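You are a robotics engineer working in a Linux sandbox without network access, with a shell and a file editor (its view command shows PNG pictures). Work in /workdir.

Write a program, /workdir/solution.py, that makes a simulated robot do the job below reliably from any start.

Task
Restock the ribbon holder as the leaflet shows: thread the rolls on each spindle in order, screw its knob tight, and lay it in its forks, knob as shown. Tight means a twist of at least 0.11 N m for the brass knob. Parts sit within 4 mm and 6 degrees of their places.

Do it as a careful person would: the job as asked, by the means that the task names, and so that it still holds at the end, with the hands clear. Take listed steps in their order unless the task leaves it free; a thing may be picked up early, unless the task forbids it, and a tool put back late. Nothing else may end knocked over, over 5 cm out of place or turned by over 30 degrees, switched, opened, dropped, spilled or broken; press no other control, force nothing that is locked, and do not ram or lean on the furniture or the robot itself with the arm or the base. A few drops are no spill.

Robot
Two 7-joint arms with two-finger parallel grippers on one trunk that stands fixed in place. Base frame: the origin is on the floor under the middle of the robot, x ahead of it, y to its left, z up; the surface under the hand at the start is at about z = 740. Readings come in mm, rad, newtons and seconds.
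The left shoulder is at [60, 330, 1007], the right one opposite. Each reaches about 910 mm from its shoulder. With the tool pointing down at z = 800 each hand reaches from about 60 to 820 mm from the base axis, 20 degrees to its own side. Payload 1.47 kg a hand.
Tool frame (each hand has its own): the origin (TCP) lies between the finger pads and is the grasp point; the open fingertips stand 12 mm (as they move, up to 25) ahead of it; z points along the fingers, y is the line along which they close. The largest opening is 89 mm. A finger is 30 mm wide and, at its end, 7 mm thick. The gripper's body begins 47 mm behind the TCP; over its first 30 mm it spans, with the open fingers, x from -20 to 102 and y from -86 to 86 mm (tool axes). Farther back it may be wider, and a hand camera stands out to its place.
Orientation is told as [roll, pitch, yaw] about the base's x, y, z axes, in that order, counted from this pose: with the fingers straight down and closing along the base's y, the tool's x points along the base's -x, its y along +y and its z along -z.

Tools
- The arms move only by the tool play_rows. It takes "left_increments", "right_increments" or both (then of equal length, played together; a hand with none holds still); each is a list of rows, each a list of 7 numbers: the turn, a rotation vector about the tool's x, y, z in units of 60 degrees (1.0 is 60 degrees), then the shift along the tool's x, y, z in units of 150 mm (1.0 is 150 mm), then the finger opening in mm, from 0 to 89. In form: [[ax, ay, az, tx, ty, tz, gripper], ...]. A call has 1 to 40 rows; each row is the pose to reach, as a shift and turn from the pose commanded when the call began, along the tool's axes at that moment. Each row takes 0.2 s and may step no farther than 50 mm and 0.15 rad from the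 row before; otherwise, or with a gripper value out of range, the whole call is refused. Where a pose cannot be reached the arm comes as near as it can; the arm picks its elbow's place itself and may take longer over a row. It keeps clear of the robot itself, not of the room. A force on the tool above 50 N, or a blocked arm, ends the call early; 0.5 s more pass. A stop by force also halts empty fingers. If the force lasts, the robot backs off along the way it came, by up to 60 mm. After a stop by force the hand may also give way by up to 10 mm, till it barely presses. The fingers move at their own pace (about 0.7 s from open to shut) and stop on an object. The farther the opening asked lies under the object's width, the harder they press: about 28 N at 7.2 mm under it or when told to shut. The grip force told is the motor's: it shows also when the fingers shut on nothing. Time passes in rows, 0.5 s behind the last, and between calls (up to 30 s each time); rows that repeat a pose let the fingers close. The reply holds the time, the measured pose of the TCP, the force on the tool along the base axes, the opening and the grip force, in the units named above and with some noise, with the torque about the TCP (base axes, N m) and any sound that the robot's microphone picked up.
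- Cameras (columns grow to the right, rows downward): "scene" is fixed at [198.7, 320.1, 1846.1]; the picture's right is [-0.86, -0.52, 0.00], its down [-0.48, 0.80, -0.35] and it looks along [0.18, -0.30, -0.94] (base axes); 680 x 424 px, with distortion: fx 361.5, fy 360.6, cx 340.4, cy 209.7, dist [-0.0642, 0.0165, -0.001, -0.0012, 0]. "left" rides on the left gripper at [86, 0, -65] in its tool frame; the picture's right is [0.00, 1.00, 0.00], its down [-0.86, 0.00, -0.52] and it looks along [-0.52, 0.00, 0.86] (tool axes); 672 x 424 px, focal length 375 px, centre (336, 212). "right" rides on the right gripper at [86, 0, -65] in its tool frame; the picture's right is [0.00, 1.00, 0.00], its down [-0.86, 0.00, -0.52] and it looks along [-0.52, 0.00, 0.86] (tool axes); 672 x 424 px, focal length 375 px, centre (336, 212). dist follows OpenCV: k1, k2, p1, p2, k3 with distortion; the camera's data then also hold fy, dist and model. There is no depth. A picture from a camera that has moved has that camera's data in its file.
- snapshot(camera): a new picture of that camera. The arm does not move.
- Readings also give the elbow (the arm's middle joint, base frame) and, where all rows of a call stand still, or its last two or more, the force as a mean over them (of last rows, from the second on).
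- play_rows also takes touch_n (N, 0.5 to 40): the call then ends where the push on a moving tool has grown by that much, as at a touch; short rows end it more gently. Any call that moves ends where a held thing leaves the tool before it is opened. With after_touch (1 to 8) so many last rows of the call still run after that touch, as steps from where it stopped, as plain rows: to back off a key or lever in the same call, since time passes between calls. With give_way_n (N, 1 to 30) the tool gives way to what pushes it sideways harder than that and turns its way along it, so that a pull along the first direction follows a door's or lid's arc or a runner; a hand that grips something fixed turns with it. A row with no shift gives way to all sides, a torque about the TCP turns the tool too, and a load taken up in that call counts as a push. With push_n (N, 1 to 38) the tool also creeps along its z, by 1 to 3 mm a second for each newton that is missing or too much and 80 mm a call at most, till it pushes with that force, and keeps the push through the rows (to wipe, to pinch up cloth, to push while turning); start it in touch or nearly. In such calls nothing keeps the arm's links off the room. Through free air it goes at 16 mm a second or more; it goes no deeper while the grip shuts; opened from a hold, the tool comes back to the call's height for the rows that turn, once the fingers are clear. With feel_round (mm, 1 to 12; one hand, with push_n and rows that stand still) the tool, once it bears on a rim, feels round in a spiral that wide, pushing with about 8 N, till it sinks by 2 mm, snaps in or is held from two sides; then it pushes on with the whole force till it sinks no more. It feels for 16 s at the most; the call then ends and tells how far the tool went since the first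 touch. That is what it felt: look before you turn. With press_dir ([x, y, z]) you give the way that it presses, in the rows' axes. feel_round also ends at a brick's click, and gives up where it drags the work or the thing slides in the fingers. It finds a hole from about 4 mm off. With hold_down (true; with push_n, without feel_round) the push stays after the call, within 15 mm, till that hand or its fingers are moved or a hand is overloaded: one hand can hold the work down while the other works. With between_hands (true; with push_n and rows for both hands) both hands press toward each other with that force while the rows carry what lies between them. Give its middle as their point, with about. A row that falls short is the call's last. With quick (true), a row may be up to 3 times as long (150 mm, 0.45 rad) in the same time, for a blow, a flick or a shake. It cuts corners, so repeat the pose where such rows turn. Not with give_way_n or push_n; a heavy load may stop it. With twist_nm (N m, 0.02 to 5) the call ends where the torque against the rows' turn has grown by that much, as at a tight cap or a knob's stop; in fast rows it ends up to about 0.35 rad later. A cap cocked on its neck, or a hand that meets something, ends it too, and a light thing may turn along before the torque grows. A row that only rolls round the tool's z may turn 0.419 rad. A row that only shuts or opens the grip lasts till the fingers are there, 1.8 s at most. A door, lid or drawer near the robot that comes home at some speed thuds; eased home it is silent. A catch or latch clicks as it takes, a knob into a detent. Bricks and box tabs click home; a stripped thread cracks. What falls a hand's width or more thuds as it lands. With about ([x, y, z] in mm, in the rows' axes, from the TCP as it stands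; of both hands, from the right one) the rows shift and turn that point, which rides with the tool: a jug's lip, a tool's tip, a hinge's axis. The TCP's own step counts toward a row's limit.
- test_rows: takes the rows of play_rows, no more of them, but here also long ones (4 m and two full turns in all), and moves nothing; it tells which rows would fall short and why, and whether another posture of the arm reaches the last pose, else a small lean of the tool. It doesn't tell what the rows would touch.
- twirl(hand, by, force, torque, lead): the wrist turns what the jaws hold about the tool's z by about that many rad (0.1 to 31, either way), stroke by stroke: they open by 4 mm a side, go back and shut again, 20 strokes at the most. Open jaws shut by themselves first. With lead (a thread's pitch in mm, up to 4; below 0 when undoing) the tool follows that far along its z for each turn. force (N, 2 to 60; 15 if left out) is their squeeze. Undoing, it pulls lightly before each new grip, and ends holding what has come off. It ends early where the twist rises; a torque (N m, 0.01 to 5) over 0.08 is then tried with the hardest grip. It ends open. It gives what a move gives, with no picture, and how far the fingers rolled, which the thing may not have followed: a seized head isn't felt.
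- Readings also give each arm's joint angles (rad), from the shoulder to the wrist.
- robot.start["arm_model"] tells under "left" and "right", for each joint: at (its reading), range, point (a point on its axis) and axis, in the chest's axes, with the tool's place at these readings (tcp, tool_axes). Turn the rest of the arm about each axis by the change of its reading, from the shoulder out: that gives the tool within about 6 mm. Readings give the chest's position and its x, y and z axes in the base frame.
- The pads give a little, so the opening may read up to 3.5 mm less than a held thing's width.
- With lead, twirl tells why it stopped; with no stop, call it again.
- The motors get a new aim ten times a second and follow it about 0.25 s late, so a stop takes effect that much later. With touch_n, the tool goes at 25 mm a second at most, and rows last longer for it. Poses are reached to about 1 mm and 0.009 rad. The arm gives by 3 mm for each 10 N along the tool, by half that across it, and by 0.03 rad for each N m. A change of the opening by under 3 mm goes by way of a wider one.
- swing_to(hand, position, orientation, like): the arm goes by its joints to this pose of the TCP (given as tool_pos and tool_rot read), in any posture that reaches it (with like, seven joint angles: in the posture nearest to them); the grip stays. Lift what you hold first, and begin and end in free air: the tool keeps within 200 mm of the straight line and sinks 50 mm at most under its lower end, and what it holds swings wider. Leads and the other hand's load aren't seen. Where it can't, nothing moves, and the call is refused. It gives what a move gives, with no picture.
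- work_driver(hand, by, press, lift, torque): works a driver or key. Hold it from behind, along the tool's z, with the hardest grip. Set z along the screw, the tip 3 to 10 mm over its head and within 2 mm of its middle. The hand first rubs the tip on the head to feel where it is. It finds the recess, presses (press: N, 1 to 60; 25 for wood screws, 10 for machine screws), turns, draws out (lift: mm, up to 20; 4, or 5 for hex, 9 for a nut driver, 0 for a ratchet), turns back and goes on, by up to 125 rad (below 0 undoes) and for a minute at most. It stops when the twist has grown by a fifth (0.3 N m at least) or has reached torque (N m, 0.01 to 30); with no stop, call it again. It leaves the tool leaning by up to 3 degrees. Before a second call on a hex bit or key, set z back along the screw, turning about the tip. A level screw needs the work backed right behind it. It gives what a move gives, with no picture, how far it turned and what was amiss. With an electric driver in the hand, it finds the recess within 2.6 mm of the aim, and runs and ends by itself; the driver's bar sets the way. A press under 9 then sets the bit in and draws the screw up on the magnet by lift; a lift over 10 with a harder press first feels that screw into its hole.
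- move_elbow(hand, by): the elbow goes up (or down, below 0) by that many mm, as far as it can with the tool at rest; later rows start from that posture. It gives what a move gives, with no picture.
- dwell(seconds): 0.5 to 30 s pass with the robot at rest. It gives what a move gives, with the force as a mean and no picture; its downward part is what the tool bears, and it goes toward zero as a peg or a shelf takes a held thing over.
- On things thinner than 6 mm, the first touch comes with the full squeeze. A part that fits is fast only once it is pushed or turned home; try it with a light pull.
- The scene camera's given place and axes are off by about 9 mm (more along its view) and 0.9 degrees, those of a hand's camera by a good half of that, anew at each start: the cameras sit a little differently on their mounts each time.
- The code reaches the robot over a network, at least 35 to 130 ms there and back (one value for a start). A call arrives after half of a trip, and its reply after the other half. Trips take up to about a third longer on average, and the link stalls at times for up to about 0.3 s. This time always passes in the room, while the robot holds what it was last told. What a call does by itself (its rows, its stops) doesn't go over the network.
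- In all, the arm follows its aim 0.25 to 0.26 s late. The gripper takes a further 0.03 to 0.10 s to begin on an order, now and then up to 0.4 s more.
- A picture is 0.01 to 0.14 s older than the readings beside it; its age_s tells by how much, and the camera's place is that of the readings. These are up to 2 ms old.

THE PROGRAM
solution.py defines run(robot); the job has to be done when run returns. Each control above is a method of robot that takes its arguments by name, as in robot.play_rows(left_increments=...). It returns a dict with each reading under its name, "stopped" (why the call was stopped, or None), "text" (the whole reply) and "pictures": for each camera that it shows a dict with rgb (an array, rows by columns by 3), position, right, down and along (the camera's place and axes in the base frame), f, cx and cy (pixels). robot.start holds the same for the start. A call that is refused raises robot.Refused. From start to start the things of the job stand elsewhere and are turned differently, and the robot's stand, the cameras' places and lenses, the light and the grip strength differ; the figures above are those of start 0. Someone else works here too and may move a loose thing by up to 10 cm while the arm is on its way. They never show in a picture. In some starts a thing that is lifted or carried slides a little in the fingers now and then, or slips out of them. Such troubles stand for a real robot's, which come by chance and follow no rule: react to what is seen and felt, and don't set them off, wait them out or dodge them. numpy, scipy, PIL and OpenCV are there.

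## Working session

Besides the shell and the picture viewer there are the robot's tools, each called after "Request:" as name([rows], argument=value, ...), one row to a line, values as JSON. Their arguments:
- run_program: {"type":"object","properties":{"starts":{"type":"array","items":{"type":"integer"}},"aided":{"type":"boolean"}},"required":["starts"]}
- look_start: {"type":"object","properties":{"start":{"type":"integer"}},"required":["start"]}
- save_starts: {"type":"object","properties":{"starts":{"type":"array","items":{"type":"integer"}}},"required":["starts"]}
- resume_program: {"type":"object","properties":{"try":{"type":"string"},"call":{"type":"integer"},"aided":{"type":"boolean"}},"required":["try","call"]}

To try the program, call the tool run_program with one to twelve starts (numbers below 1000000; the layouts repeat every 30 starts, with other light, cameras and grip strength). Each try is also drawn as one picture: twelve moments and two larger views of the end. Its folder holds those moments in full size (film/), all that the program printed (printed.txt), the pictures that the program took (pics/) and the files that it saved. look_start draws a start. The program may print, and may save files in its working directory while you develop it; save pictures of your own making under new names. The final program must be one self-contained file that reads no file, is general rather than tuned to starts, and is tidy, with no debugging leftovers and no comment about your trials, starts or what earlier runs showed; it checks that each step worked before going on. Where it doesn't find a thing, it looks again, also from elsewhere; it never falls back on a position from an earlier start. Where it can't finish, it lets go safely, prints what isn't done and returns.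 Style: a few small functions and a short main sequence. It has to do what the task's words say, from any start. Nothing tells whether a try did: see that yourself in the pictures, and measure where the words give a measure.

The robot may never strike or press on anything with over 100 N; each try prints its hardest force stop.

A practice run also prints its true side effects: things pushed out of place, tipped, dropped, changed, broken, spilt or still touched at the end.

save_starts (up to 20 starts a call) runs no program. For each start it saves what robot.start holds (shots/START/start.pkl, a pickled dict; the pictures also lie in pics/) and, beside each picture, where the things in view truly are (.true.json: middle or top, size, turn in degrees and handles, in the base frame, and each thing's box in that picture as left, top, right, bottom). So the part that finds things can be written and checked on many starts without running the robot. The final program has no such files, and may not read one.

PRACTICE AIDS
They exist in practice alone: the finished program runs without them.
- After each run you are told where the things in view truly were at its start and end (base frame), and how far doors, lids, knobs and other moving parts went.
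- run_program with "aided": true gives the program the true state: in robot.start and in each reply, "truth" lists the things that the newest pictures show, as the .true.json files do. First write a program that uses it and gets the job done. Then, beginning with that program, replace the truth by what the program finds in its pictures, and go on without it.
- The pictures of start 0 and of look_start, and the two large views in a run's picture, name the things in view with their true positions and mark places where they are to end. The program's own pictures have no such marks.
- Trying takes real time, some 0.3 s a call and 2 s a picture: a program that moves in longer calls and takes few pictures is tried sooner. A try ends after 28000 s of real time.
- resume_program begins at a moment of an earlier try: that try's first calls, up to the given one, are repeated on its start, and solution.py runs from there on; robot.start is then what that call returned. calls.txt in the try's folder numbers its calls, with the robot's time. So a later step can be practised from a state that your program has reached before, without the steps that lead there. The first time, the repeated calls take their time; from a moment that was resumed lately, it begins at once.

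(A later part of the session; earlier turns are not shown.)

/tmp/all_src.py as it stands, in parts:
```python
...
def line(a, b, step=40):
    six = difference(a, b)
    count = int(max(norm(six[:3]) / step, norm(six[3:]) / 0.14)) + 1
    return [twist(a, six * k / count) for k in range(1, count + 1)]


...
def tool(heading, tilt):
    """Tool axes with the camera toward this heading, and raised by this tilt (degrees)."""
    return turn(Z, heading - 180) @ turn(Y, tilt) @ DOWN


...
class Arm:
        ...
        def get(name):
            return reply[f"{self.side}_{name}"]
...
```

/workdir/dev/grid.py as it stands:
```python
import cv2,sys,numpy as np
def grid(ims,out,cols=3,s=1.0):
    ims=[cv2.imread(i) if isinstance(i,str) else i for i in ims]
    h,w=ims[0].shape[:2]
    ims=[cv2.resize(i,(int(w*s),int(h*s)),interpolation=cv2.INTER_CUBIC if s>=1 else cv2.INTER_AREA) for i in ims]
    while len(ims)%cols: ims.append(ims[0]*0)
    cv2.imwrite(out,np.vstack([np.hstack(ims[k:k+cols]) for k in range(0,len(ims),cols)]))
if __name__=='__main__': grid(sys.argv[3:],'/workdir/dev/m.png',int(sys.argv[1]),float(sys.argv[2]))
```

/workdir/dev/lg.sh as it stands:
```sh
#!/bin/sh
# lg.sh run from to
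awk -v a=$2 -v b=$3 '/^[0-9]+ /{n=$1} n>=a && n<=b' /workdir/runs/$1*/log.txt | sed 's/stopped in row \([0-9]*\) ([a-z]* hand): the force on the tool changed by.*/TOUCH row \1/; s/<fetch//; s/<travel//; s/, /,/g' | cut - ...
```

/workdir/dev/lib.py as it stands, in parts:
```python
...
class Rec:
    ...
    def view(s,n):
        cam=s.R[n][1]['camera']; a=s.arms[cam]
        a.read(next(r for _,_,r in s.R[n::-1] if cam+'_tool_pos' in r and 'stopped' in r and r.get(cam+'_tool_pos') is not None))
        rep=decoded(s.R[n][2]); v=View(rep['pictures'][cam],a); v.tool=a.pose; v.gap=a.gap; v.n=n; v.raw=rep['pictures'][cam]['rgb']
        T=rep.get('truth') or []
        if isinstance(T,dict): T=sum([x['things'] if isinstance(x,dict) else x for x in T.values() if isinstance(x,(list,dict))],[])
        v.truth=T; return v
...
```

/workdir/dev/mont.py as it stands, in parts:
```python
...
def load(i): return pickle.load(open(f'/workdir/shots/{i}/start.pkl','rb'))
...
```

Request:
run_program(starts=[96,95,97,98,99,100,102,104,106,107,108,109], aided=true)

```text
start 96: the program ran to its end; ended at 1052 s after 366 calls; force stops 0; side effects: none; picture: runs/026_start96/film.png
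truly, at the start (base frame, mm): silver spindle middle [671.0, 153.0, 831.0], turned 5.0 degrees; narrow ribbon roll middle [434.0, 354.0, 750.0], turned -143.0 degrees; narrow ribbon roll middle [420.0, 504.0, 750.0], turned 72.0 degrees; narrow ribbon roll middle [523.0, 258.0, 750.0], turned -83.0 degrees; narrow ribbon roll middle [511.0, 523.0, 750.0], turned 20.0 degrees; narrow ribbon roll middle [619.0, 274.0, 750.0], turned -94.0 degrees; narrow ribbon roll middle [304.0, 343.0, 750.0], turned -157.0 degrees; narrow ribbon roll middle [524.0, 372.0, 750.0], turned 60.0 degrees; silver spindle middle [363.0, 4.0, 831.0], turned -35.0 degrees; wide ribbon roll middle [374.0, -263.0, 754.0], turned -127.0 degrees; wide ribbon roll middle [338.0, -101.0, 754.0], turned 60.0 degrees; wide ribbon roll middle [499.0, -242.0, 754.0], turned 22.0 degrees; wide ribbon roll middle [427.0, -124.0, 754.0], turned -94.0 degrees; wide ribbon roll middle [528.0, -147.0, 754.0], turned 85.0 degrees; brass knob middle [343.0, 73.0, 756.0], turned 60.0 degrees; brass knob middle [340.0, -184.0, 756.0], turned -7.0 degrees
truly, at the end (base frame, mm): silver spindle middle [611.0, 81.0, 838.0], turned 179.0 degrees; narrow ribbon roll middle [529.0, 133.0, 796.0], turned 0.0 degrees; narrow ribbon roll middle [529.0, 113.0, 796.0], turned 0.0 degrees; narrow ribbon roll middle [529.0, 93.0, 796.0], turned -180.0 degrees; narrow ribbon roll middle [529.0, 73.0, 796.0], turned 0.0 degrees; narrow ribbon roll middle [529.0, 53.0, 796.0], turned -180.0 degrees; narrow ribbon roll middle [529.0, 34.0, 796.0], turned -180.0 degrees; narrow ribbon roll middle [530.0, 14.0, 797.0], turned 0.0 degrees; silver spindle middle [529.0, 79.0, 798.0], turned 0.0 degrees; wide ribbon roll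 middle [610.0, 131.0, 836.0], turned -180.0 degrees; wide ribbon roll middle [610.0, 103.0, 836.0], turned 0.0 degrees; wide ribbon roll middle [611.0, 75.0, 836.0], turned 0.0 degrees; wide ribbon roll middle [611.0, 47.0, 836.0], turned -180.0 degrees; wide ribbon roll middle [611.0, 19.0, 836.0], turned 0.0 degrees; brass knob middle [529.0, -18.0, 798.0], turned 180.0 degrees; brass knob middle [611.0, -16.0, 838.0], turned -180.0 degrees
end 366 1051.5

start 95: the program ran to its end; ended at 1129 s after 410 calls; force stops 0; side effects: none; picture: runs/026_start95/film.png
truly, at the start (base frame, mm): silver spindle middle [505.0, 93.0, 831.0], turned -170.0 degrees; narrow ribbon roll middle [385.0, 14.0, 750.0], turned 73.0 degrees; narrow ribbon roll middle [391.0, 343.0, 750.0], turned 106.0 degrees; narrow ribbon roll middle [536.0, 274.0, 750.0], turned 128.0 degrees; narrow ribbon roll middle [508.0, 175.0, 750.0], turned -37.0 degrees; narrow ribbon roll middle [372.0, 218.0, 750.0], turned -147.0 degrees; narrow ribbon roll middle [367.0, 105.0, 750.0], turned 16.0 degrees; narrow ribbon roll middle [666.0, 277.0, 750.0], turned 180.0 degrees; silver spindle middle [377.0, -117.0, 831.0], turned 88.0 degrees; wide ribbon roll middle [414.0, -360.0, 754.0], turned 176.0 degrees; wide ribbon roll middle [461.0, -204.0, 754.0], turned -113.0 degrees; wide ribbon roll middle [673.0, -368.0, 754.0], turned -29.0 degrees; wide ribbon roll middle [625.0, -249.0, 754.0], turned 173.0 degrees; wide ribbon roll middle [513.0, -362.0, 754.0], turned 43.0 degrees; brass knob middle [642.0, 205.0, 756.0], turned -2.0 degrees; brass knob middle [529.0, -104.0, 756.0], turned 59.0 degrees
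truly, at the end (base frame, mm): silver spindle middle [579.0, -25.0, 798.0], turned 180.0 degrees; narrow ribbon roll middle [580.0, 29.0, 796.0], turned 180.0 degrees; narrow ribbon roll middle [580.0, 9.0, 796.0], turned 0.0 degrees; narrow ribbon roll middle [579.0, -10.0, 796.0], turned 0.0 degrees; narrow ribbon roll middle [579.0, -30.0, 796.0], turned 0.0 degrees; narrow ribbon roll middle [579.0, -50.0, 796.0], turned 180.0 degrees; narrow ribbon roll middle [579.0, -69.0, 796.0], turned 0.0 degrees; narrow ribbon roll middle [579.0, -89.0, 796.0], turned 180.0 degrees; silver spindle middle [659.0, -25.0, 838.0], turned -180.0 degrees; wide ribbon roll middle [659.0, 25.0, 836.0], turned 180.0 degrees; wide ribbon roll middle [659.0, -3.0, 836.0], turned 180.0 degrees; wide ribbon roll middle [659.0, -31.0, 836.0], turned 3.0 degrees; wide ribbon roll middle [659.0, -59.0, 836.0], turned -180.0 degrees; wide ribbon roll middle [659.0, -87.0, 836.0], turned -1.0 degrees; brass knob middle [659.0, -122.0, 838.0], turned 0.0 degrees; brass knob middle [579.0, -122.0, 798.0], turned 0.0 degrees
[108 t217] thread_roll: the fingers did not close on the red
end 410 1128.8

start 97: the program ran to its end; ended at 1017 s after 371 calls; force stops 0; side effects: none; picture: runs/026_start97/film.png
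truly, at the start (base frame, mm): silver spindle middle [443.0, 359.0, 831.0], turned -22.0 degrees; narrow ribbon roll middle [639.0, 476.0, 750.0], turned -6.0 degrees; narrow ribbon roll middle [606.0, 365.0, 750.0], turned -176.0 degrees; narrow ribbon roll middle [724.0, 223.0, 750.0], turned 38.0 degrees; narrow ribbon roll middle [618.0, 207.0, 750.0], turned -19.0 degrees; narrow ribbon roll middle [855.0, 256.0, 750.0], turned -140.0 degrees; narrow ribbon roll middle [475.0, 200.0, 750.0], turned -97.0 degrees; narrow ribbon roll middle [713.0, 353.0, 750.0], turned -6.0 degrees; silver spindle middle [566.0, 281.0, 831.0], turned 108.0 degrees; wide ribbon roll middle [666.0, -379.0, 754.0], turned -117.0 degrees; wide ribbon roll middle [515.0, -191.0, 754.0], turned 46.0 degrees; wide ribbon roll middle [700.0, -276.0, 754.0], turned 112.0 degrees; wide ribbon roll middle [505.0, -318.0, 754.0], turned -149.0 degrees; wide ribbon roll middle [630.0, -135.0, 754.0], turned 2.0 degrees; brass knob middle [481.0, 424.0, 756.0], turned -110.0 degrees; brass knob middle [441.0, -61.0, 756.0], turned 21.0 degrees
truly, at the end (base frame, mm): silver spindle middle [760.0, 30.0, 838.0], turned 0.0 degrees; narrow ribbon roll middle [679.0, 81.0, 796.0], turned 180.0 degrees; narrow ribbon roll middle [679.0, 62.0, 796.0], turned -16.0 degrees; narrow ribbon roll middle [679.0, 42.0, 796.0], turned 0.0 degrees; narrow ribbon roll middle [679.0, 22.0, 796.0], turned 180.0 degrees; narrow ribbon roll middle [679.0, 3.0, 796.0], turned -180.0 degrees; narrow ribbon roll middle [679.0, -17.0, 796.0], turned -180.0 degrees; narrow ribbon roll middle [679.0, -37.0, 796.0], turned 179.0 degrees; silver spindle middle [679.0, 28.0, 798.0], turned 0.0 degrees; wide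 ribbon roll middle [760.0, 79.0, 836.0], turned 180.0 degrees; wide ribbon roll middle [760.0, 52.0, 836.0], turned 0.0 degrees; wide ribbon roll middle [760.0, 24.0, 836.0], turned -179.0 degrees; wide ribbon roll middle [760.0, -5.0, 836.0], turned -180.0 degrees; wide ribbon roll middle [760.0, -34.0, 836.0], turned 0.0 degrees; brass knob middle [760.0, -67.0, 838.0], turned 180.0 degrees; brass knob middle [679.0, -69.0, 798.0], turned 0.0 degrees
end 371 1017.4

start 98: the program ran to its end; ended at 1073 s after 377 calls; force stops 0; side effects: none; picture: runs/026_start98/film.png
truly, at the start (base frame, mm): silver spindle middle [410.0, -220.0, 831.0], turned -143.0 degrees; narrow ribbon roll middle [440.0, 350.0, 750.0], turned 31.0 degrees; narrow ribbon roll middle [643.0, 273.0, 750.0], turned 5.0 degrees; narrow ribbon roll middle [582.0, 478.0, 750.0], turned -18.0 degrees; narrow ribbon roll middle [613.0, 130.0, 750.0], turned -97.0 degrees; narrow ribbon roll middle [699.0, 182.0, 750.0], turned -150.0 degrees; narrow ribbon roll middle [529.0, 303.0, 750.0], turned 73.0 degrees; narrow ribbon roll middle [496.0, 210.0, 750.0], turned 91.0 degrees; silver spindle middle [434.0, -423.0, 831.0], turned 146.0 degrees; wide ribbon roll middle [659.0, -280.0, 754.0], turned -5.0 degrees; wide ribbon roll middle [422.0, 70.0, 754.0], turned 143.0 degrees; wide ribbon roll middle [756.0, -185.0, 754.0], turned -60.0 degrees; wide ribbon roll middle [488.0, -324.0, 754.0], turned -78.0 degrees; wide ribbon roll middle [494.0, -206.0, 754.0], turned -164.0 degrees; brass knob middle [575.0, -47.0, 756.0], turned 157.0 degrees; brass knob middle [440.0, -45.0, 756.0], turned -42.0 degrees
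truly, at the end (base frame, mm): silver spindle middle [631.0, -25.0, 798.0], turned 180.0 degrees; narrow ribbon roll middle [631.0, 29.0, 796.0], turned -180.0 degrees; narrow ribbon roll middle [631.0, 9.0, 796.0], turned 0.0 degrees; narrow ribbon roll middle [631.0, -10.0, 796.0], turned 180.0 degrees; narrow ribbon roll middle [631.0, -30.0, 796.0], turned -180.0 degrees; narrow ribbon roll middle [631.0, -50.0, 796.0], turned -180.0 degrees; narrow ribbon roll middle [631.0, -69.0, 796.0], turned 0.0 degrees; narrow ribbon roll middle [631.0, -89.0, 796.0], turned 0.0 degrees; silver spindle middle [711.0, -22.0, 838.0], turned 0.0 degrees; wide ribbon roll middle [711.0, 27.0, 836.0], turned -180.0 degrees; wide ribbon roll middle [711.0, -1.0, 836.0], turned 0.0 degrees; wide ribbon roll middle [711.0, -29.0, 836.0], turned -179.0 degrees; wide ribbon roll middle [711.0, -57.0, 836.0], turned -179.0 degrees; wide ribbon roll middle [711.0, -85.0, 836.0], turned 0.0 degrees; brass knob middle [711.0, -119.0, 838.0], turned 0.0 degrees; brass knob middle [631.0, -122.0, 798.0], turned 180.0 degrees
end 377 1073.3

start 99: the program ran to its end; ended at 1089 s after 392 calls; force stops 0; side effects: none; picture: runs/026_start99/film.png
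truly, at the start (base frame, mm): silver spindle middle [459.0, 247.0, 831.0], turned -172.0 degrees; narrow ribbon roll middle [624.0, 558.0, 750.0], turned 152.0 degrees; narrow ribbon roll middle [441.0, 503.0, 750.0], turned -164.0 degrees; narrow ribbon roll middle [435.0, 101.0, 750.0], turned -131.0 degrees; narrow ribbon roll middle [572.0, 277.0, 750.0], turned -122.0 degrees; narrow ribbon roll middle [475.0, 325.0, 750.0], turned -117.0 degrees; narrow ribbon roll middle [472.0, 418.0, 750.0], turned -172.0 degrees; narrow ribbon roll middle [616.0, 382.0, 750.0], turned 42.0 degrees; silver spindle middle [621.0, -278.0, 831.0], turned -130.0 degrees; wide ribbon roll middle [733.0, -211.0, 754.0], turned 63.0 degrees; wide ribbon roll middle [555.0, -41.0, 754.0], turned 53.0 degrees; wide ribbon roll middle [812.0, -78.0, 754.0], turned -7.0 degrees; wide ribbon roll middle [505.0, -151.0, 754.0], turned -22.0 degrees; wide ribbon roll middle [698.0, -83.0, 754.0], turned -104.0 degrees; brass knob middle [413.0, 585.0, 756.0], turned 64.0 degrees; brass knob middle [465.0, -74.0, 756.0], turned -120.0 degrees
truly, at the end (base frame, mm): silver spindle middle [630.0, 126.0, 798.0], turned 180.0 degrees; narrow ribbon roll middle [631.0, 179.0, 796.0], turned -1.0 degrees; narrow ribbon roll middle [631.0, 160.0, 796.0], turned 180.0 degrees; narrow ribbon roll middle [631.0, 140.0, 796.0], turned -180.0 degrees; narrow ribbon roll middle [630.0, 120.0, 796.0], turned 180.0 degrees; narrow ribbon roll middle [630.0, 101.0, 796.0], turned 180.0 degrees; narrow ribbon roll middle [631.0, 81.0, 796.0], turned 180.0 degrees; narrow ribbon roll middle [630.0, 62.0, 796.0], turned 0.0 degrees; silver spindle middle [709.0, 128.0, 838.0], turned 0.0 degrees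; wide ribbon roll middle [709.0, 177.0, 836.0], turned 180.0 degrees; wide ribbon roll middle [709.0, 149.0, 836.0], turned 0.0 degrees; wide ribbon roll middle [709.0, 121.0, 836.0], turned 0.0 degrees; wide ribbon roll middle [709.0, 93.0, 836.0], turned 0.0 degrees; wide ribbon roll middle [709.0, 65.0, 836.0], turned -180.0 degrees; brass knob middle [709.0, 30.0, 838.0], turned 0.0 degrees; brass knob middle [630.0, 29.0, 798.0], turned 180.0 degrees
end 392 1089.2

start 100: the program ran to its end; ended at 1040 s after 389 calls; force stops 0; side effects: none; picture: runs/026_start100/film.png
truly, at the start (base frame, mm): silver spindle middle [665.0, 264.0, 831.0], turned -10.0 degrees; narrow ribbon roll middle [449.0, 360.0, 750.0], turned 70.0 degrees; narrow ribbon roll middle [599.0, 166.0, 750.0], turned 13.0 degrees; narrow ribbon roll middle [575.0, 380.0, 750.0], turned -4.0 degrees; narrow ribbon roll middle [450.0, 257.0, 750.0], turned -112.0 degrees; narrow ribbon roll middle [667.0, 454.0, 750.0], turned 41.0 degrees; narrow ribbon roll middle [560.0, 251.0, 750.0], turned -143.0 degrees; narrow ribbon roll middle [774.0, 204.0, 750.0], turned 141.0 degrees; silver spindle middle [414.0, -64.0, 831.0], turned 124.0 degrees; wide ribbon roll middle [580.0, -290.0, 754.0], turned 143.0 degrees; wide ribbon roll middle [430.0, -287.0, 754.0], turned -65.0 degrees; wide ribbon roll middle [559.0, -182.0, 754.0], turned -110.0 degrees; wide ribbon roll middle [746.0, -150.0, 754.0], turned 61.0 degrees; wide ribbon roll middle [448.0, -192.0, 754.0], turned -107.0 degrees; brass knob middle [444.0, 40.0, 756.0], turned -96.0 degrees; brass knob middle [467.0, 157.0, 756.0], turned 94.0 degrees
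truly, at the end (base frame, mm): silver spindle middle [709.0, 28.0, 838.0], turned 0.0 degrees; narrow ribbon roll middle [631.0, 81.0, 796.0], turned 0.0 degrees; narrow ribbon roll middle [631.0, 61.0, 796.0], turned 0.0 degrees; narrow ribbon roll middle [631.0, 39.0, 796.0], turned 0.0 degrees; narrow ribbon roll middle [631.0, 20.0, 796.0], turned 0.0 degrees; narrow ribbon roll middle [631.0, 0.0, 796.0], turned 0.0 degrees; narrow ribbon roll middle [631.0, -19.0, 796.0], turned -180.0 degrees; narrow ribbon roll middle [631.0, -39.0, 797.0], turned -180.0 degrees; silver spindle middle [631.0, 27.0, 798.0], turned 0.0 degrees; wide ribbon roll middle [709.0, 78.0, 836.0], turned -180.0 degrees; wide ribbon roll middle [709.0, 50.0, 836.0], turned 0.0 degrees; wide ribbon roll middle [709.0, 22.0, 836.0], turned -180.0 degrees; wide ribbon roll middle [709.0, -6.0, 836.0], turned 0.0 degrees; wide ribbon roll middle [709.0, -34.0, 836.0], turned 180.0 degrees; brass knob middle [709.0, -69.0, 838.0], turned -180.0 degrees; brass knob middle [631.0, -70.0, 798.0], turned 180.0 degrees
end 389 1040.2

start 102: the program ran to its end; ended at 1156 s after 387 calls; force stops 0; side effects: none; picture: runs/026_start102/film.png
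truly, at the start (base frame, mm): silver spindle middle [371.0, 100.0, 831.0], turned 54.0 degrees; narrow ribbon roll middle [474.0, 390.0, 750.0], turned -61.0 degrees; narrow ribbon roll middle [581.0, 568.0, 750.0], turned 101.0 degrees; narrow ribbon roll middle [377.0, 375.0, 750.0], turned -176.0 degrees; narrow ribbon roll middle [371.0, 275.0, 750.0], turned -84.0 degrees; narrow ribbon roll middle [725.0, 415.0, 750.0], turned -143.0 degrees; narrow ribbon roll middle [488.0, 303.0, 750.0], turned 170.0 degrees; narrow ribbon roll middle [402.0, 514.0, 750.0], turned 5.0 degrees; silver spindle middle [688.0, 293.0, 831.0], turned -134.0 degrees; wide ribbon roll middle [570.0, -212.0, 754.0], turned 14.0 degrees; wide ribbon roll middle [459.0, -55.0, 754.0], turned 154.0 degrees; wide ribbon roll middle [457.0, -150.0, 754.0], turned 76.0 degrees; wide ribbon roll middle [500.0, -308.0, 754.0], turned -168.0 degrees; wide ribbon roll middle [630.0, -114.0, 754.0], turned 6.0 degrees; brass knob middle [585.0, 314.0, 756.0], turned 171.0 degrees; brass knob middle [530.0, 124.0, 756.0], turned -58.0 degrees
truly, at the end (base frame, mm): silver spindle middle [580.0, 129.0, 798.0], turned 0.0 degrees; narrow ribbon roll middle [580.0, 183.0, 796.0], turned -180.0 degrees; narrow ribbon roll middle [580.0, 163.0, 796.0], turned 0.0 degrees; narrow ribbon roll middle [580.0, 143.0, 796.0], turned 180.0 degrees; narrow ribbon roll middle [580.0, 124.0, 796.0], turned 1.0 degrees; narrow ribbon roll middle [580.0, 104.0, 796.0], turned -179.0 degrees; narrow ribbon roll middle [580.0, 84.0, 796.0], turned 180.0 degrees; narrow ribbon roll middle [580.0, 65.0, 796.0], turned 0.0 degrees; silver spindle middle [659.0, 130.0, 838.0], turned -180.0 degrees; wide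 ribbon roll middle [659.0, 179.0, 836.0], turned -180.0 degrees; wide ribbon roll middle [659.0, 151.0, 836.0], turned -14.0 degrees; wide ribbon roll middle [659.0, 124.0, 836.0], turned 0.0 degrees; wide ribbon roll middle [660.0, 96.0, 836.0], turned -180.0 degrees; wide ribbon roll middle [659.0, 67.0, 836.0], turned 2.0 degrees; brass knob middle [580.0, 32.0, 798.0], turned 180.0 degrees; brass knob middle [659.0, 32.0, 838.0], turned -180.0 degrees
[146 t331] thread_roll: the fingers did not close on the green
end 387 1155.9

start 104: the program ran to its end; ended at 1023 s after 359 calls; force stops 0; side effects: none; picture: runs/026_start104/film.png
truly, at the start (base frame, mm): silver spindle middle [619.0, -21.0, 831.0], turned 5.0 degrees; narrow ribbon roll middle [626.0, 406.0, 750.0], turned 110.0 degrees; narrow ribbon roll middle [735.0, 428.0, 750.0], turned 99.0 degrees; narrow ribbon roll middle [542.0, 352.0, 750.0], turned -177.0 degrees; narrow ribbon roll middle [658.0, 261.0, 750.0], turned 153.0 degrees; narrow ribbon roll middle [536.0, 630.0, 750.0], turned 151.0 degrees; narrow ribbon roll middle [493.0, 101.0, 750.0], turned 51.0 degrees; narrow ribbon roll middle [526.0, 472.0, 750.0], turned -119.0 degrees; silver spindle middle [622.0, -223.0, 831.0], turned -22.0 degrees; wide ribbon roll middle [752.0, -254.0, 754.0], turned -21.0 degrees; wide ribbon roll middle [482.0, 12.0, 754.0], turned 165.0 degrees; wide ribbon roll middle [743.0, -88.0, 754.0], turned 164.0 degrees; wide ribbon roll middle [508.0, -112.0, 754.0], turned 36.0 degrees; wide ribbon roll middle [613.0, -119.0, 754.0], turned -120.0 degrees; brass knob middle [457.0, 372.0, 756.0], turned -126.0 degrees; brass knob middle [438.0, 196.0, 756.0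], turned 57.0 degrees
truly, at the end (base frame, mm): silver spindle middle [680.0, 127.0, 798.0], turned 0.0 degrees; narrow ribbon roll middle [680.0, 181.0, 796.0], turned 0.0 degrees; narrow ribbon roll middle [679.0, 162.0, 796.0], turned 0.0 degrees; narrow ribbon roll middle [680.0, 142.0, 796.0], turned -180.0 degrees; narrow ribbon roll middle [680.0, 122.0, 796.0], turned -180.0 degrees; narrow ribbon roll middle [680.0, 103.0, 796.0], turned -45.0 degrees; narrow ribbon roll middle [680.0, 83.0, 796.0], turned -7.0 degrees; narrow ribbon roll middle [680.0, 63.0, 796.0], turned -180.0 degrees; silver spindle middle [761.0, 129.0, 838.0], turned 0.0 degrees; wide ribbon roll middle [761.0, 178.0, 836.0], turned 0.0 degrees; wide ribbon roll middle [761.0, 151.0, 836.0], turned -180.0 degrees; wide ribbon roll middle [761.0, 123.0, 836.0], turned -180.0 degrees; wide ribbon roll middle [761.0, 95.0, 836.0], turned 0.0 degrees; wide ribbon roll middle [761.0, 66.0, 836.0], turned 180.0 degrees; brass knob middle [761.0, 32.0, 838.0], turned -180.0 degrees; brass knob middle [680.0, 30.0, 798.0], turned 0.0 degrees
[152 t338] thread_roll: the fingers met something over the purple
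end 359 1022.5

start 106: the program ran to its end; ended at 1094 s after 382 calls; force stops 0; side effects: none; picture: runs/026_start106/film.png
truly, at the start (base frame, mm): silver spindle middle [480.0, -229.0, 831.0], turned -145.0 degrees; narrow ribbon roll middle [555.0, 211.0, 750.0], turned -58.0 degrees; narrow ribbon roll middle [613.0, 317.0, 750.0], turned 76.0 degrees; narrow ribbon roll middle [709.0, 343.0, 750.0], turned -142.0 degrees; narrow ribbon roll middle [429.0, 261.0, 750.0], turned 22.0 degrees; narrow ribbon roll middle [565.0, 448.0, 750.0], turned -114.0 degrees; narrow ribbon roll middle [336.0, 164.0, 750.0], turned -150.0 degrees; narrow ribbon roll middle [448.0, 383.0, 750.0], turned 7.0 degrees; silver spindle middle [407.0, -242.0, 831.0], turned -7.0 degrees; wide ribbon roll middle [429.0, -364.0, 754.0], turned -7.0 degrees; wide ribbon roll middle [376.0, 58.0, 754.0], turned 27.0 degrees; wide ribbon roll middle [573.0, -213.0, 754.0], turned 93.0 degrees; wide ribbon roll middle [399.0, -36.0, 754.0], turned -12.0 degrees; wide ribbon roll middle [538.0, -88.0, 754.0], turned -9.0 degrees; brass knob middle [410.0, 533.0, 756.0], turned 167.0 degrees; brass knob middle [361.0, -116.0, 756.0], turned -98.0 degrees
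truly, at the end (base frame, mm): silver spindle middle [580.0, 76.0, 798.0], turned 2.0 degrees; narrow ribbon roll middle [580.0, 130.0, 796.0], turned 5.0 degrees; narrow ribbon roll middle [580.0, 111.0, 796.0], turned 0.0 degrees; narrow ribbon roll middle [580.0, 91.0, 796.0], turned -179.0 degrees; narrow ribbon roll middle [580.0, 71.0, 796.0], turned 0.0 degrees; narrow ribbon roll middle [580.0, 52.0, 796.0], turned 180.0 degrees; narrow ribbon roll middle [580.0, 32.0, 796.0], turned 180.0 degrees; narrow ribbon roll middle [580.0, 12.0, 796.0], turned 0.0 degrees; silver spindle middle [660.0, 77.0, 838.0], turned 0.0 degrees; wide ribbon roll middle [660.0, 127.0, 836.0], turned -180.0 degrees; wide ribbon roll middle [660.0, 99.0, 836.0], turned 0.0 degrees; wide ribbon roll middle [660.0, 71.0, 836.0], turned -180.0 degrees; wide ribbon roll middle [660.0, 43.0, 836.0], turned 0.0 degrees; wide ribbon roll middle [660.0, 15.0, 836.0], turned 0.0 degrees; brass knob middle [660.0, -20.0, 838.0], turned -180.0 degrees; brass knob middle [580.0, -21.0, 798.0], turned 0.0 degrees
[118 t293] thread_roll: the fingers did not close on the yellow
end 382 1093.6

start 107: the program ran to its end; ended at 1086 s after 381 calls; force stops 0; side effects: none; picture: runs/026_start107/film.png
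truly, at the start (base frame, mm): silver spindle middle [490.0, -103.0, 831.0], turned 111.0 degrees; narrow ribbon roll middle [698.0, 235.0, 750.0], turned 150.0 degrees; narrow ribbon roll middle [451.0, 281.0, 750.0], turned 48.0 degrees; narrow ribbon roll middle [373.0, 399.0, 750.0], turned 85.0 degrees; narrow ribbon roll middle [459.0, 370.0, 750.0], turned 56.0 degrees; narrow ribbon roll middle [599.0, 437.0, 750.0], turned -18.0 degrees; narrow ribbon roll middle [479.0, 564.0, 750.0], turned 91.0 degrees; narrow ribbon roll middle [358.0, 526.0, 750.0], turned 18.0 degrees; silver spindle middle [397.0, 168.0, 831.0], turned 67.0 degrees; wide ribbon roll middle [370.0, -290.0, 754.0], turned 9.0 degrees; wide ribbon roll middle [344.0, 54.0, 754.0], turned 151.0 degrees; wide ribbon roll middle [701.0, -162.0, 754.0], turned -173.0 degrees; wide ribbon roll middle [612.0, -225.0, 754.0], turned 84.0 degrees; wide ribbon roll middle [366.0, -110.0, 754.0], turned 141.0 degrees; brass knob middle [367.0, -29.0, 756.0], turned 91.0 degrees; brass knob middle [552.0, 198.0, 756.0], turned 156.0 degrees
truly, at the end (base frame, mm): silver spindle middle [661.0, 78.0, 838.0], turned 0.0 degrees; narrow ribbon roll middle [580.0, 130.0, 796.0], turned -180.0 degrees; narrow ribbon roll middle [580.0, 110.0, 796.0], turned 0.0 degrees; narrow ribbon roll middle [580.0, 91.0, 796.0], turned 0.0 degrees; narrow ribbon roll middle [580.0, 71.0, 796.0], turned 0.0 degrees; narrow ribbon roll middle [580.0, 51.0, 796.0], turned 179.0 degrees; narrow ribbon roll middle [581.0, 32.0, 796.0], turned 0.0 degrees; narrow ribbon roll middle [580.0, 12.0, 796.0], turned 0.0 degrees; silver spindle middle [580.0, 76.0, 798.0], turned -4.0 degrees; wide ribbon roll middle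 [660.0, 128.0, 836.0], turned 0.0 degrees; wide ribbon roll middle [661.0, 100.0, 836.0], turned 0.0 degrees; wide ribbon roll middle [661.0, 72.0, 836.0], turned 0.0 degrees; wide ribbon roll middle [661.0, 44.0, 836.0], turned 0.0 degrees; wide ribbon roll middle [661.0, 16.0, 836.0], turned 0.0 degrees; brass knob middle [661.0, -19.0, 838.0], turned 0.0 degrees; brass knob middle [580.0, -21.0, 798.0], turned -180.0 degrees
[165 t351] thread_roll: the fingers did not close on the purple
end 381 1085.6

start 108: the program ran to its end; ended at 1049 s after 372 calls; force stops 0; side effects: none; picture: runs/026_start108/film.png
truly, at the start (base frame, mm): silver spindle middle [657.0, 244.0, 831.0], turned 88.0 degrees; narrow ribbon roll middle [460.0, 521.0, 750.0], turned 27.0 degrees; narrow ribbon roll middle [519.0, 269.0, 750.0], turned -40.0 degrees; narrow ribbon roll middle [616.0, 373.0, 750.0], turned -180.0 degrees; narrow ribbon roll middle [732.0, 210.0, 750.0], turned -38.0 degrees; narrow ribbon roll middle [719.0, 368.0, 750.0], turned 15.0 degrees; narrow ribbon roll middle [488.0, 420.0, 750.0], turned 155.0 degrees; narrow ribbon roll middle [424.0, -34.0, 750.0], turned 102.0 degrees; silver spindle middle [410.0, -174.0, 831.0], turned -68.0 degrees; wide ribbon roll middle [511.0, -226.0, 754.0], turned 44.0 degrees; wide ribbon roll middle [602.0, -448.0, 754.0], turned 104.0 degrees; wide ribbon roll middle [619.0, -179.0, 754.0], turned -170.0 degrees; wide ribbon roll middle [492.0, -131.0, 754.0], turned -10.0 degrees; wide ribbon roll middle [564.0, -316.0, 754.0], turned 91.0 degrees; brass knob middle [579.0, 186.0, 756.0], turned -16.0 degrees; brass knob middle [723.0, -147.0, 756.0], turned -29.0 degrees
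truly, at the end (base frame, mm): silver spindle middle [629.0, 24.0, 798.0], turned 0.0 degrees; narrow ribbon roll middle [629.0, 78.0, 796.0], turned 0.0 degrees; narrow ribbon roll middle [629.0, 58.0, 796.0], turned 179.0 degrees; narrow ribbon roll middle [629.0, 39.0, 796.0], turned 180.0 degrees; narrow ribbon roll middle [629.0, 19.0, 796.0], turned 179.0 degrees; narrow ribbon roll middle [629.0, -1.0, 796.0], turned 0.0 degrees; narrow ribbon roll middle [629.0, -20.0, 796.0], turned 180.0 degrees; narrow ribbon roll middle [629.0, -40.0, 796.0], turned 180.0 degrees; silver spindle middle [711.0, 25.0, 838.0], turned 180.0 degrees; wide ribbon roll middle [711.0, 75.0, 836.0], turned 0.0 degrees; wide ribbon roll middle [711.0, 47.0, 836.0], turned 0.0 degrees; wide ribbon roll middle [711.0, 19.0, 836.0], turned 180.0 degrees; wide ribbon roll middle [711.0, -9.0, 836.0], turned -180.0 degrees; wide ribbon roll middle [711.0, -37.0, 836.0], turned 1.0 degrees; brass knob middle [629.0, -73.0, 798.0], turned 0.0 degrees; brass knob middle [711.0, -72.0, 838.0], turned 180.0 degrees
end 372 1049.1

start 109: the program ran to its end; ended at 1026 s after 349 calls; force stops 0; side effects: none; picture: runs/026_start109/film.png
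truly, at the start (base frame, mm): silver spindle middle [453.0, 58.0, 831.0], turned 75.0 degrees; narrow ribbon roll middle [487.0, 191.0, 750.0], turned -104.0 degrees; narrow ribbon roll middle [437.0, 418.0, 750.0], turned -59.0 degrees; narrow ribbon roll middle [587.0, 359.0, 750.0], turned 73.0 degrees; narrow ribbon roll middle [447.0, 308.0, 750.0], turned 117.0 degrees; narrow ribbon roll middle [588.0, 188.0, 750.0], turned -17.0 degrees; narrow ribbon roll middle [573.0, 99.0, 750.0], turned -104.0 degrees; narrow ribbon roll middle [714.0, 179.0, 750.0], turned -29.0 degrees; silver spindle middle [439.0, -244.0, 831.0], turned 47.0 degrees; wide ribbon roll middle [678.0, -274.0, 754.0], turned -47.0 degrees; wide ribbon roll middle [429.0, -40.0, 754.0], turned 115.0 degrees; wide ribbon roll middle [443.0, -140.0, 754.0], turned 139.0 degrees; wide ribbon roll middle [554.0, -357.0, 754.0], turned -5.0 degrees; wide ribbon roll middle [694.0, -408.0, 754.0], turned 158.0 degrees; brass knob middle [409.0, 214.0, 756.0], turned 58.0 degrees; brass knob middle [529.0, -268.0, 756.0], turned 94.0 degrees
truly, at the end (base frame, mm): silver spindle middle [631.0, -22.0, 798.0], turned 0.0 degrees; narrow ribbon roll middle [631.0, 31.0, 796.0], turned 180.0 degrees; narrow ribbon roll middle [631.0, 12.0, 796.0], turned -180.0 degrees; narrow ribbon roll middle [631.0, -8.0, 796.0], turned 0.0 degrees; narrow ribbon roll middle [631.0, -27.0, 796.0], turned -180.0 degrees; narrow ribbon roll middle [631.0, -47.0, 796.0], turned 0.0 degrees; narrow ribbon roll middle [631.0, -67.0, 796.0], turned 179.0 degrees; narrow ribbon roll middle [631.0, -86.0, 796.0], turned 0.0 degrees; silver spindle middle [711.0, -21.0, 838.0], turned 0.0 degrees; wide ribbon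 roll middle [711.0, 28.0, 836.0], turned 180.0 degrees; wide ribbon roll middle [711.0, 0.0, 836.0], turned 0.0 degrees; wide ribbon roll middle [711.0, -29.0, 836.0], turned 0.0 degrees; wide ribbon roll middle [711.0, -57.0, 836.0], turned -180.0 degrees; wide ribbon roll middle [710.0, -85.0, 837.0], turned 0.0 degrees; brass knob middle [631.0, -119.0, 798.0], turned 0.0 degrees; brass knob middle [711.0, -119.0, 838.0], turned 0.0 degrees
end 349 1026.0
```

View /workdir/runs/026_start96/film.png

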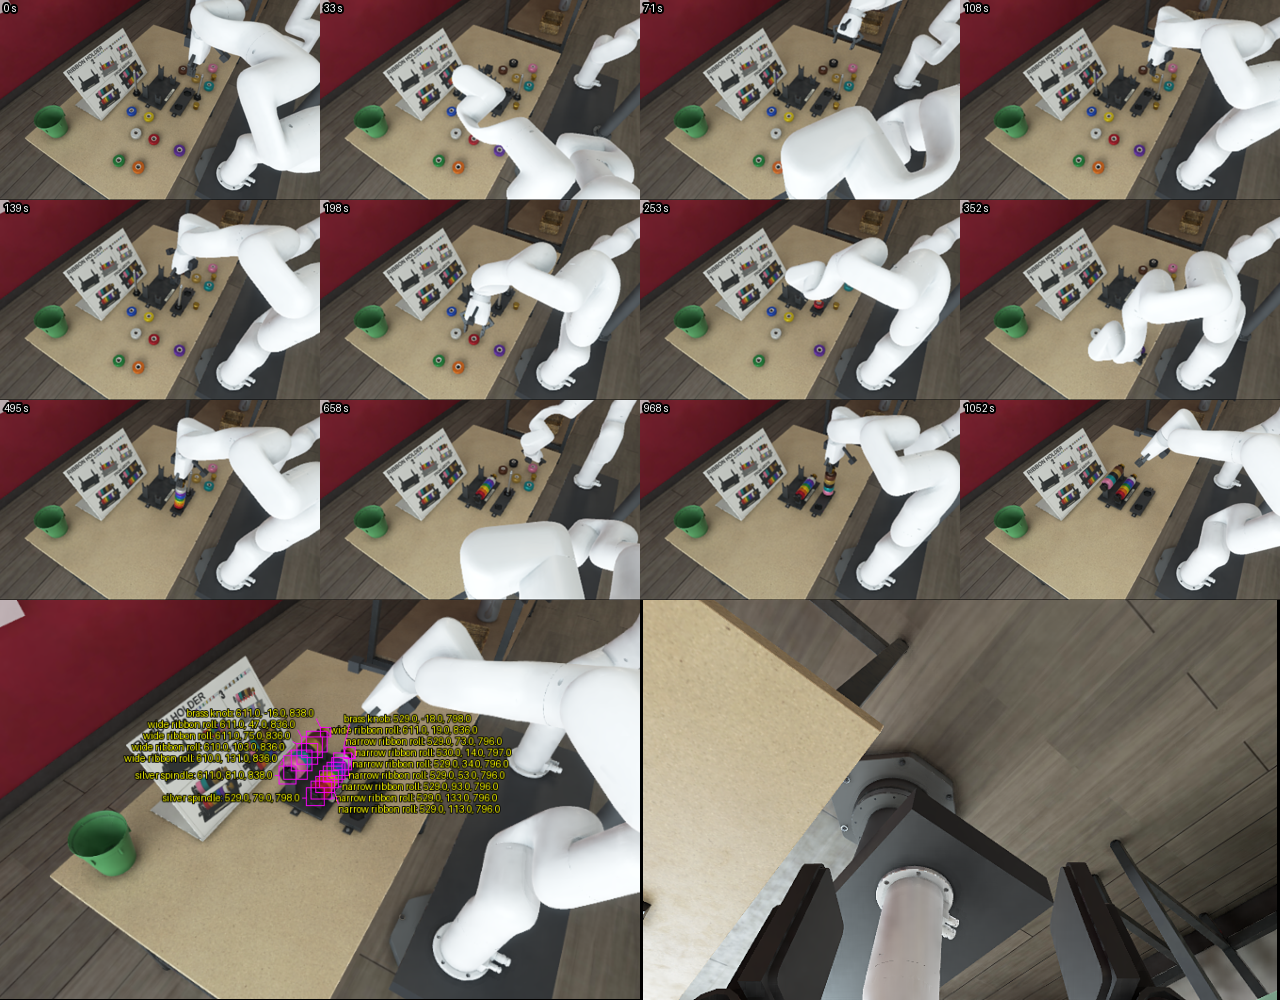

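```bash
cd /workdir; ls runs/026_start96 runs/026_start96/film; cat dev/ok.py; python3 -c "
import json;d=json.load(open('shots/6/pics/000_scene.true.json'));print(d.keys());[print(t) for t in d['things'][:3]]; print({k:v for k,v in d.items() if k!='things'})"; grep -h twirl runs/026_start96/log.txt | cut -c1-520
```

```text
runs/026_start96:
calls.txt
film
film.png
log.txt
pics
printed.txt
rec.pkl
solution.py

runs/026_start96/film:
00_0s.png
01_33s.png
02_71s.png
03_108s.png
04_139s.png
05_198s.png
06_253s.png
07_352s.png
08_495s.png
09_658s.png
10_968s.png
11_1052s.png
# ok.py RUNPREFIX : offsets of the end state from the nominal places, by the last truth seen (aided runs)
from lib import *
for d in sorted(glob.glob(f'/workdir/runs/{sys.argv[1]}*')):
    print(os.path.basename(d),sorted(os.listdir(d)))
    break
dict_keys(['time_s', 'things'])
{'name': 'silver spindle', 'centre': [671.0, 153.0, 831.0], 'size': [40.0, 46.0, 183.0], 'yaw': 5.0, 'tilt': 0, 'foot_top_z': [740.0, 923.0], 'box': [237, 162, 258, 243]}
{'name': 'narrow ribbon roll', 'centre': [434.0, 354.0, 750.0], 'size': [52.0, 52.0, 20.0], 'yaw': -143.0, 'tilt': 0, 'foot_top_z': [740.0, 760.0], 'box': [311, 285, 341, 311]}
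{'name': 'narrow ribbon roll', 'centre': [420.0, 504.0, 750.0], 'size': [52.0, 52.0, 20.0], 'yaw': 72.0, 'tilt': 0, 'foot_top_z': [740.0, 760.0], 'box': [292, 339, 328, 373]}
{'time_s': 0.0}
```

```bash
cd /workdir/dev; ./lg.sh 026_start108 0 999 200 | grep -A22 -m1 "take<lay_spindle" | cut -c1-175; ./lg.sh 026_start108 0 999 200 | grep -B1 -A14 -m1 "release<lay_spindle" | cut -c1-175; cat > z2.py <<'E'
from lib import *
import re
for d in sorted(glob.glob(f'/workdir/runs/{sys.argv[1]}*')):
    r=Rec(os.path.basename(d)); out=[]
    B=r.arms['left'].bench[:2,3]; T=np.round((B-20)/50)*50+20
    s=f"{os.path.basename(d)} bench {T} L {r.arms['left'].bench[:2,3]-T} R {r.arms['right'].bench[:2,3]-T}"
    for n,w in r.who.items():
        if 'check_hold<lay' in w:
            v=r.view(n); line=r.log[[i for i,l in enumerate(r.log) if l.startswith(f'{n} snapshot')][0]+1]
            est=np.array(re.search(r'at \[(.*)\]',line).group(1).split(),float)
            sp=[t for t in v.truth if 'spindle' in t['name'] and t['centre'][2]>800 and t['tilt']>45]
            sp=max(sp,key=lambda t:t['centre'][2]) if sp else None
            s+=f"\n    {v.arm.side} tilt {np.degrees(np.arccos(-v.tool[2,2])):.0f} cam {v.tool[:2,0]} est-mid y {est[1]-91.5-T[1]:.1f} true {sp and sp['centre'][1]-T[1]} share {line.split(']')[1][:6]}"
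        if 'lies_in' in w and 'lies_in' not in r.who.get(n+2,''):
            v=r.view(n); s+=' end '+str([float(t['centre'][1]-T[1]) for t in v.truth if 'spindle' in t['name'] and t['tilt']>45])
    print(s)
E
timeout 550 python3 z2.py 026
```

```text
222 t608 l fly<reach_for<take<lay_spindle 28 [510.5,136.3,851.0] F [0.4,-0.5,-0.1] gap 67.3 q [0.0,0.5,-0.1,2.3,1.6,1.4,-2.7] ez 1250 
223 t611 l move<reach_for<take<lay_spindle 7 [518.1,78.3,847.6] F [0.9,0.2,-0.3] gap 67.3 q [0.1,0.5,-0.0,2.2,1.7,1.3,-2.7] ez 1240 
224 t612 l move<settle<take<lay_spindle 2 [517.7,81.3,845.8] F [0.0,-0.1,-0.6] gap 67.3 q [0.1,0.5,-0.0,2.3,1.7,1.3,-2.7] ez 1241 
225 t614 l grip<take<lay_spindle 2 [517.5,81.3,845.9] F [-1.5,0.1,0.5] gap 51.6 q [0.1,0.5,-0.0,2.2,1.7,1.3,-2.7] ez 1243 
226 t615 l move<take<lay_spindle 5 [518.3,81.7,870.7] F [0.3,0.8,-3.8] gap 51.6 q [0.1,0.4,-0.0,2.3,1.7,1.3,-2.7] ez 1252 
227 t620 l fly<lay_spindle 19 [628.3,10.4,830.8] F [-0.8,-0.6,-3.3] gap 51.6 q [0.7,0.7,-0.2,1.4,-0.1,0.9,-0.9] ez 1192 
228 snapshot look<check_hold<lay_spindle
    best_trace assembly [ 2.8 -1.4 -0.7  0.  -0.   0. ] 0.90 at [629.6 120.8 821.6]
229 t621 l move<lower_into_forks<lay_spindle 2 [628.5,8.8,838.0] F [-0.4,-0.2,-3.9] gap 51.6 q [0.7,0.7,-0.2,1.4,-0.1,1.0,-0.9] ez 1190 
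230 t622 l move<settle<lower_into_forks<lay_spindle 2 [628.3,8.7,836.7] F [0.6,-0.3,-3.4] gap 51.6 q [0.7,0.7,-0.2,1.4,-0.1,0.9,-0.9] ez 1194 
231 t626 l move<lower_into_forks<lay_spindle 22 [627.7,7.6,805.3] F [0.5,0.6,0.0] gap 51.6 q [0.7,0.8,-0.2,1.4,-0.1,0.9,-0.9] ez 1182 TOUCH row 20
232 t628 l grip<release<lay_spindle 2 [627.3,8.0,804.1] F [0.1,0.0,-0.6] gap 65.6 q [0.7,0.8,-0.2,1.4,-0.1,0.9,-0.9] ez 1182 
233 t629 l move<release<lay_spindle 2 [627.3,8.1,804.0] F [0.3,0.4,0.0] gap 65.6 q [0.7,0.8,-0.2,1.4,-0.1,0.9,-0.9] ez 1182 
234 t631 l move<close_gap<lay_spindle 6 [627.1,-39.1,803.4] F [-0.3,0.0,0.2] gap 65.6 q [0.8,0.9,-0.2,1.2,-0.1,1.0,-0.8] ez 1152 
235 t632 l move<settle<close_gap<lay_spindle 2 [627.0,-40.5,804.4] F [-0.6,-0.2,0.4] gap 65.6 q [0.8,0.9,-0.2,1.2,-0.1,1.0,-0.8] ez 1152 
236 t634 l grip<close_gap<lay_spindle 2 [626.8,-40.5,803.9] F [0.3,-0.2,0.5] gap 51.6 q [0.8,0.9,-0.2,1.2,-0.1,1.0,-0.8] ez 1155 
237 t636 l move<close_gap<lay_spindle 6 [627.2,-34.7,804.0] F [-0.3,0.6,0.5] gap 51.6 q [0.8,0.9,-0.2,1.3,-0.1,1.0,-0.8] ez 1156 
238 t637 l grip<close_gap<lay_spindle 2 [627.3,-34.8,805.2] F [0.3,0.4,0.4] gap 65.9 q [0.8,0.9,-0.2,1.3,-0.1,1.0,-0.8] ez 1156 
239 t638 l move<lay_spindle 4 [626.5,-34.8,875.3] F [0.1,0.7,0.8] gap 65.9 q [0.7,0.8,-0.2,1.2,-0.1,1.1,-0.9] ez 1178 
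240 t643 l fly<look_from<look_at<look_round<lies_in_forks<lay_spindle 21 [590.1,19.8,996.3] F [0.0,0.0,-0.1] gap 65.9 q [1.1,0.2,-0.5,1.9,-0.3,0.6,0.8] ez 1282 
241 snapshot look<look_from<look_at<look_round<lies_in_forks<lay_spindle
242 t645 l fly<look_from<look_at<look_round<lies_in_forks<lay_spindle 7 [468.6,21.0,997.7] F [-0.2,-0.1,-0.6] gap 65.9 q [1.2,-0.1,-0.4,2.2,-0.7,0.7,1.2] ez 1301 
243 snapshot look<look_from<look_at<look_round<lies_in_forks<lay_spindle
231 t626 l move<lower_into_forks<lay_spindle 22 [627.7,7.6,805.3] F [0.5,0.6,0.0] gap 51.6 q [0.7,0.8,-0.2,1.4,-0.1,0.9,-0.9] ez 1182 TOUCH row 20
232 t628 l grip<release<lay_spindle 2 [627.3,8.0,804.1] F [0.1,0.0,-0.6] gap 65.6 q [0.7,0.8,-0.2,1.4,-0.1,0.9,-0.9] ez 1182 
233 t629 l move<release<lay_spindle 2 [627.3,8.1,804.0] F [0.3,0.4,0.0] gap 65.6 q [0.7,0.8,-0.2,1.4,-0.1,0.9,-0.9] ez 1182 
234 t631 l move<close_gap<lay_spindle 6 [627.1,-39.1,803.4] F [-0.3,0.0,0.2] gap 65.6 q [0.8,0.9,-0.2,1.2,-0.1,1.0,-0.8] ez 1152 
235 t632 l move<settle<close_gap<lay_spindle 2 [627.0,-40.5,804.4] F [-0.6,-0.2,0.4] gap 65.6 q [0.8,0.9,-0.2,1.2,-0.1,1.0,-0.8] ez 1152 
236 t634 l grip<close_gap<lay_spindle 2 [626.8,-40.5,803.9] F [0.3,-0.2,0.5] gap 51.6 q [0.8,0.9,-0.2,1.2,-0.1,1.0,-0.8] ez 1155 
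237 t636 l move<close_gap<lay_spindle 6 [627.2,-34.7,804.0] F [-0.3,0.6,0.5] gap 51.6 q [0.8,0.9,-0.2,1.3,-0.1,1.0,-0.8] ez 1156 
238 t637 l grip<close_gap<lay_spindle 2 [627.3,-34.8,805.2] F [0.3,0.4,0.4] gap 65.9 q [0.8,0.9,-0.2,1.3,-0.1,1.0,-0.8] ez 1156 
239 t638 l move<lay_spindle 4 [626.5,-34.8,875.3] F [0.1,0.7,0.8] gap 65.9 q [0.7,0.8,-0.2,1.2,-0.1,1.1,-0.9] ez 1178 
240 t643 l fly<look_from<look_at<look_round<lies_in_forks<lay_spindle 21 [590.1,19.8,996.3] F [0.0,0.0,-0.1] gap 65.9 q [1.1,0.2,-0.5,1.9,-0.3,0.6,0.8] ez 1282 
241 snapshot look<look_from<look_at<look_round<lies_in_forks<lay_spindle
242 t645 l fly<look_from<look_at<look_round<lies_in_forks<lay_spindle 7 [468.6,21.0,997.7] F [-0.2,-0.1,-0.6] gap 65.9 q [1.2,-0.1,-0.4,2.2,-0.7,0.7,1.2] ez 1301 
243 snapshot look<look_from<look_at<look_round<lies_in_forks<lay_spindle
    locate assembly True (array([628.5, 14.1,793.2]),array([-0.,-1., 0.]))
    plan_fetch pink left tilt 35 polar [ 711.2  -50.9 -238.    -0.1   -0.6   -9.1] stretch 515 stopover None
244 t653 l fly<look_from<confirm<thread_roll 18 [510.0,-225.0,824.8] F [-0.6,-0.3,-0.2] gap 74.1 q [0.8,0.7,0.1,1.7,0.4,0.1,-0.5] ez 1197 
026_start100 bench [520.  20.] L [-0.6 -0.4] R [-0.  -0.9]
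    left tilt 14 cam [ 0. -1.] est-mid y 5.1 true 4.0 share  0.79  end [7.0]
    right tilt 22 cam [ 0.1 -1. ] est-mid y 7.6 true 7.0 share  0.81  end [8.0, 7.0]
026_start102 bench [470. 120.] L [0.7 0.2] R [0.2 0.2]
    left tilt 11 cam [-0. -1.] est-mid y 6.4 true 6.0 share  0.88  end [9.0]
    left tilt 14 cam [ 0. -1.] est-mid y 4.9 true 5.0 share  0.73  end [9.0, 10.0]
026_start104 bench [570. 120.] L [0.9 0.4] R [0.2 0.3]
    left tilt 14 cam [ 0. -1.] est-mid y 9.4 true 9.0 share  0.79  end [7.0]
    left tilt 31 cam [ 0.1 -1. ] est-mid y 8.7 true 9.0 share  0.90  end [7.0, 9.0]
026_start106 bench [470.  70.] L [-1.  -1.1] R [ 0.2 -1.4]
    left tilt 11 cam [-0. -1.] est-mid y 6.0 true 5.0 share  0.83  end [6.0]
    left tilt 15 cam [ 0. -1.] est-mid y 5.3 true 5.0 share  0.79  end [6.0, 7.0]
026_start107 bench [470.  70.] L [ 0.8 -0.2] R [ 0.3 -1.9]
    left tilt 11 cam [-0. -1.] est-mid y 9.5 true 8.0 share  0.77  end [6.0]
    left tilt 14 cam [ 0. -1.] est-mid y 8.4 true 8.0 share  0.79  end [8.0, 6.0]
026_start108 bench [520.  20.] L [-0.9 -0.5] R [ 0.1 -1. ]
    left tilt 14 cam [ 0. -1.] est-mid y 9.3 true 8.0 share  0.90  end [4.0]
    left tilt 31 cam [ 0.1 -1. ] est-mid y 7.2 true 7.0 share  0.79  end [4.0, 5.0]
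026_start109 bench [520. -30.] L [ 1.  -1.2] R [0.2 0.2]
    left tilt 10 cam [ 0. -1.] est-mid y 6.0 true 6.0 share  0.83  end [8.0]
    right tilt 18 cam [ 0. -1.] est-mid y 8.2 true 7.0 share  0.79  end [8.0, 9.0]
026_start95 bench [470. -30.] L [ 0.9 -0.4] R [-0.3  0. ]
    left tilt 11 cam [ 0. -1.] est-mid y 8.3 true 7.0 share  0.81  end [5.0]
    left tilt 20 cam [ 0. -1.] est-mid y 12.2 true 12.0 share  0.73  end [5.0, 5.0]
026_start96 bench [420.  70.] L [0.9 0.6] R [0.1 1. ]
    left tilt 10 cam [ 0. -1.] est-mid y 5.9 true 6.0 share  0.81  end [9.0]
    left tilt 12 cam [ 0. -1.] est-mid y 5.9 true 6.0 share  0.77  end [11.0, 9.0]
026_start97 bench [570.  20.] L [0.  0.9] R [ 0.9 -0.8]
    left tilt 10 cam [-0. -1.] est-mid y 10.2 true 9.0 share  0.79  end [8.0]
    left tilt 34 cam [-0. -1.] est-mid y 7.8 true 7.0 share  0.79  end [10.0, 8.0]
026_start98 bench [520. -30.] L [-0.6 -1.4] R [ 0.6 -1.1]
    left tilt 10 cam [ 0. -1.] est-mid y 8.2 true 8.0 share  0.81  end [5.0]
    right tilt 18 cam [ 0.1 -1. ] est-mid y 4.4 true 5.0 share  0.75  end [5.0, 8.0]
026_start99 bench [520. 120.] L [-0.7  0.2] R [ 0.5 -0.6]
    left tilt 10 cam [-0. -1.] est-mid y 10.8 true 9.0 share  0.90  end [6.0]
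    left tilt 18 cam [ 0. -1.] est-mid y 7.2 true 6.0 share  0.69  end [6.0, 8.0]
```

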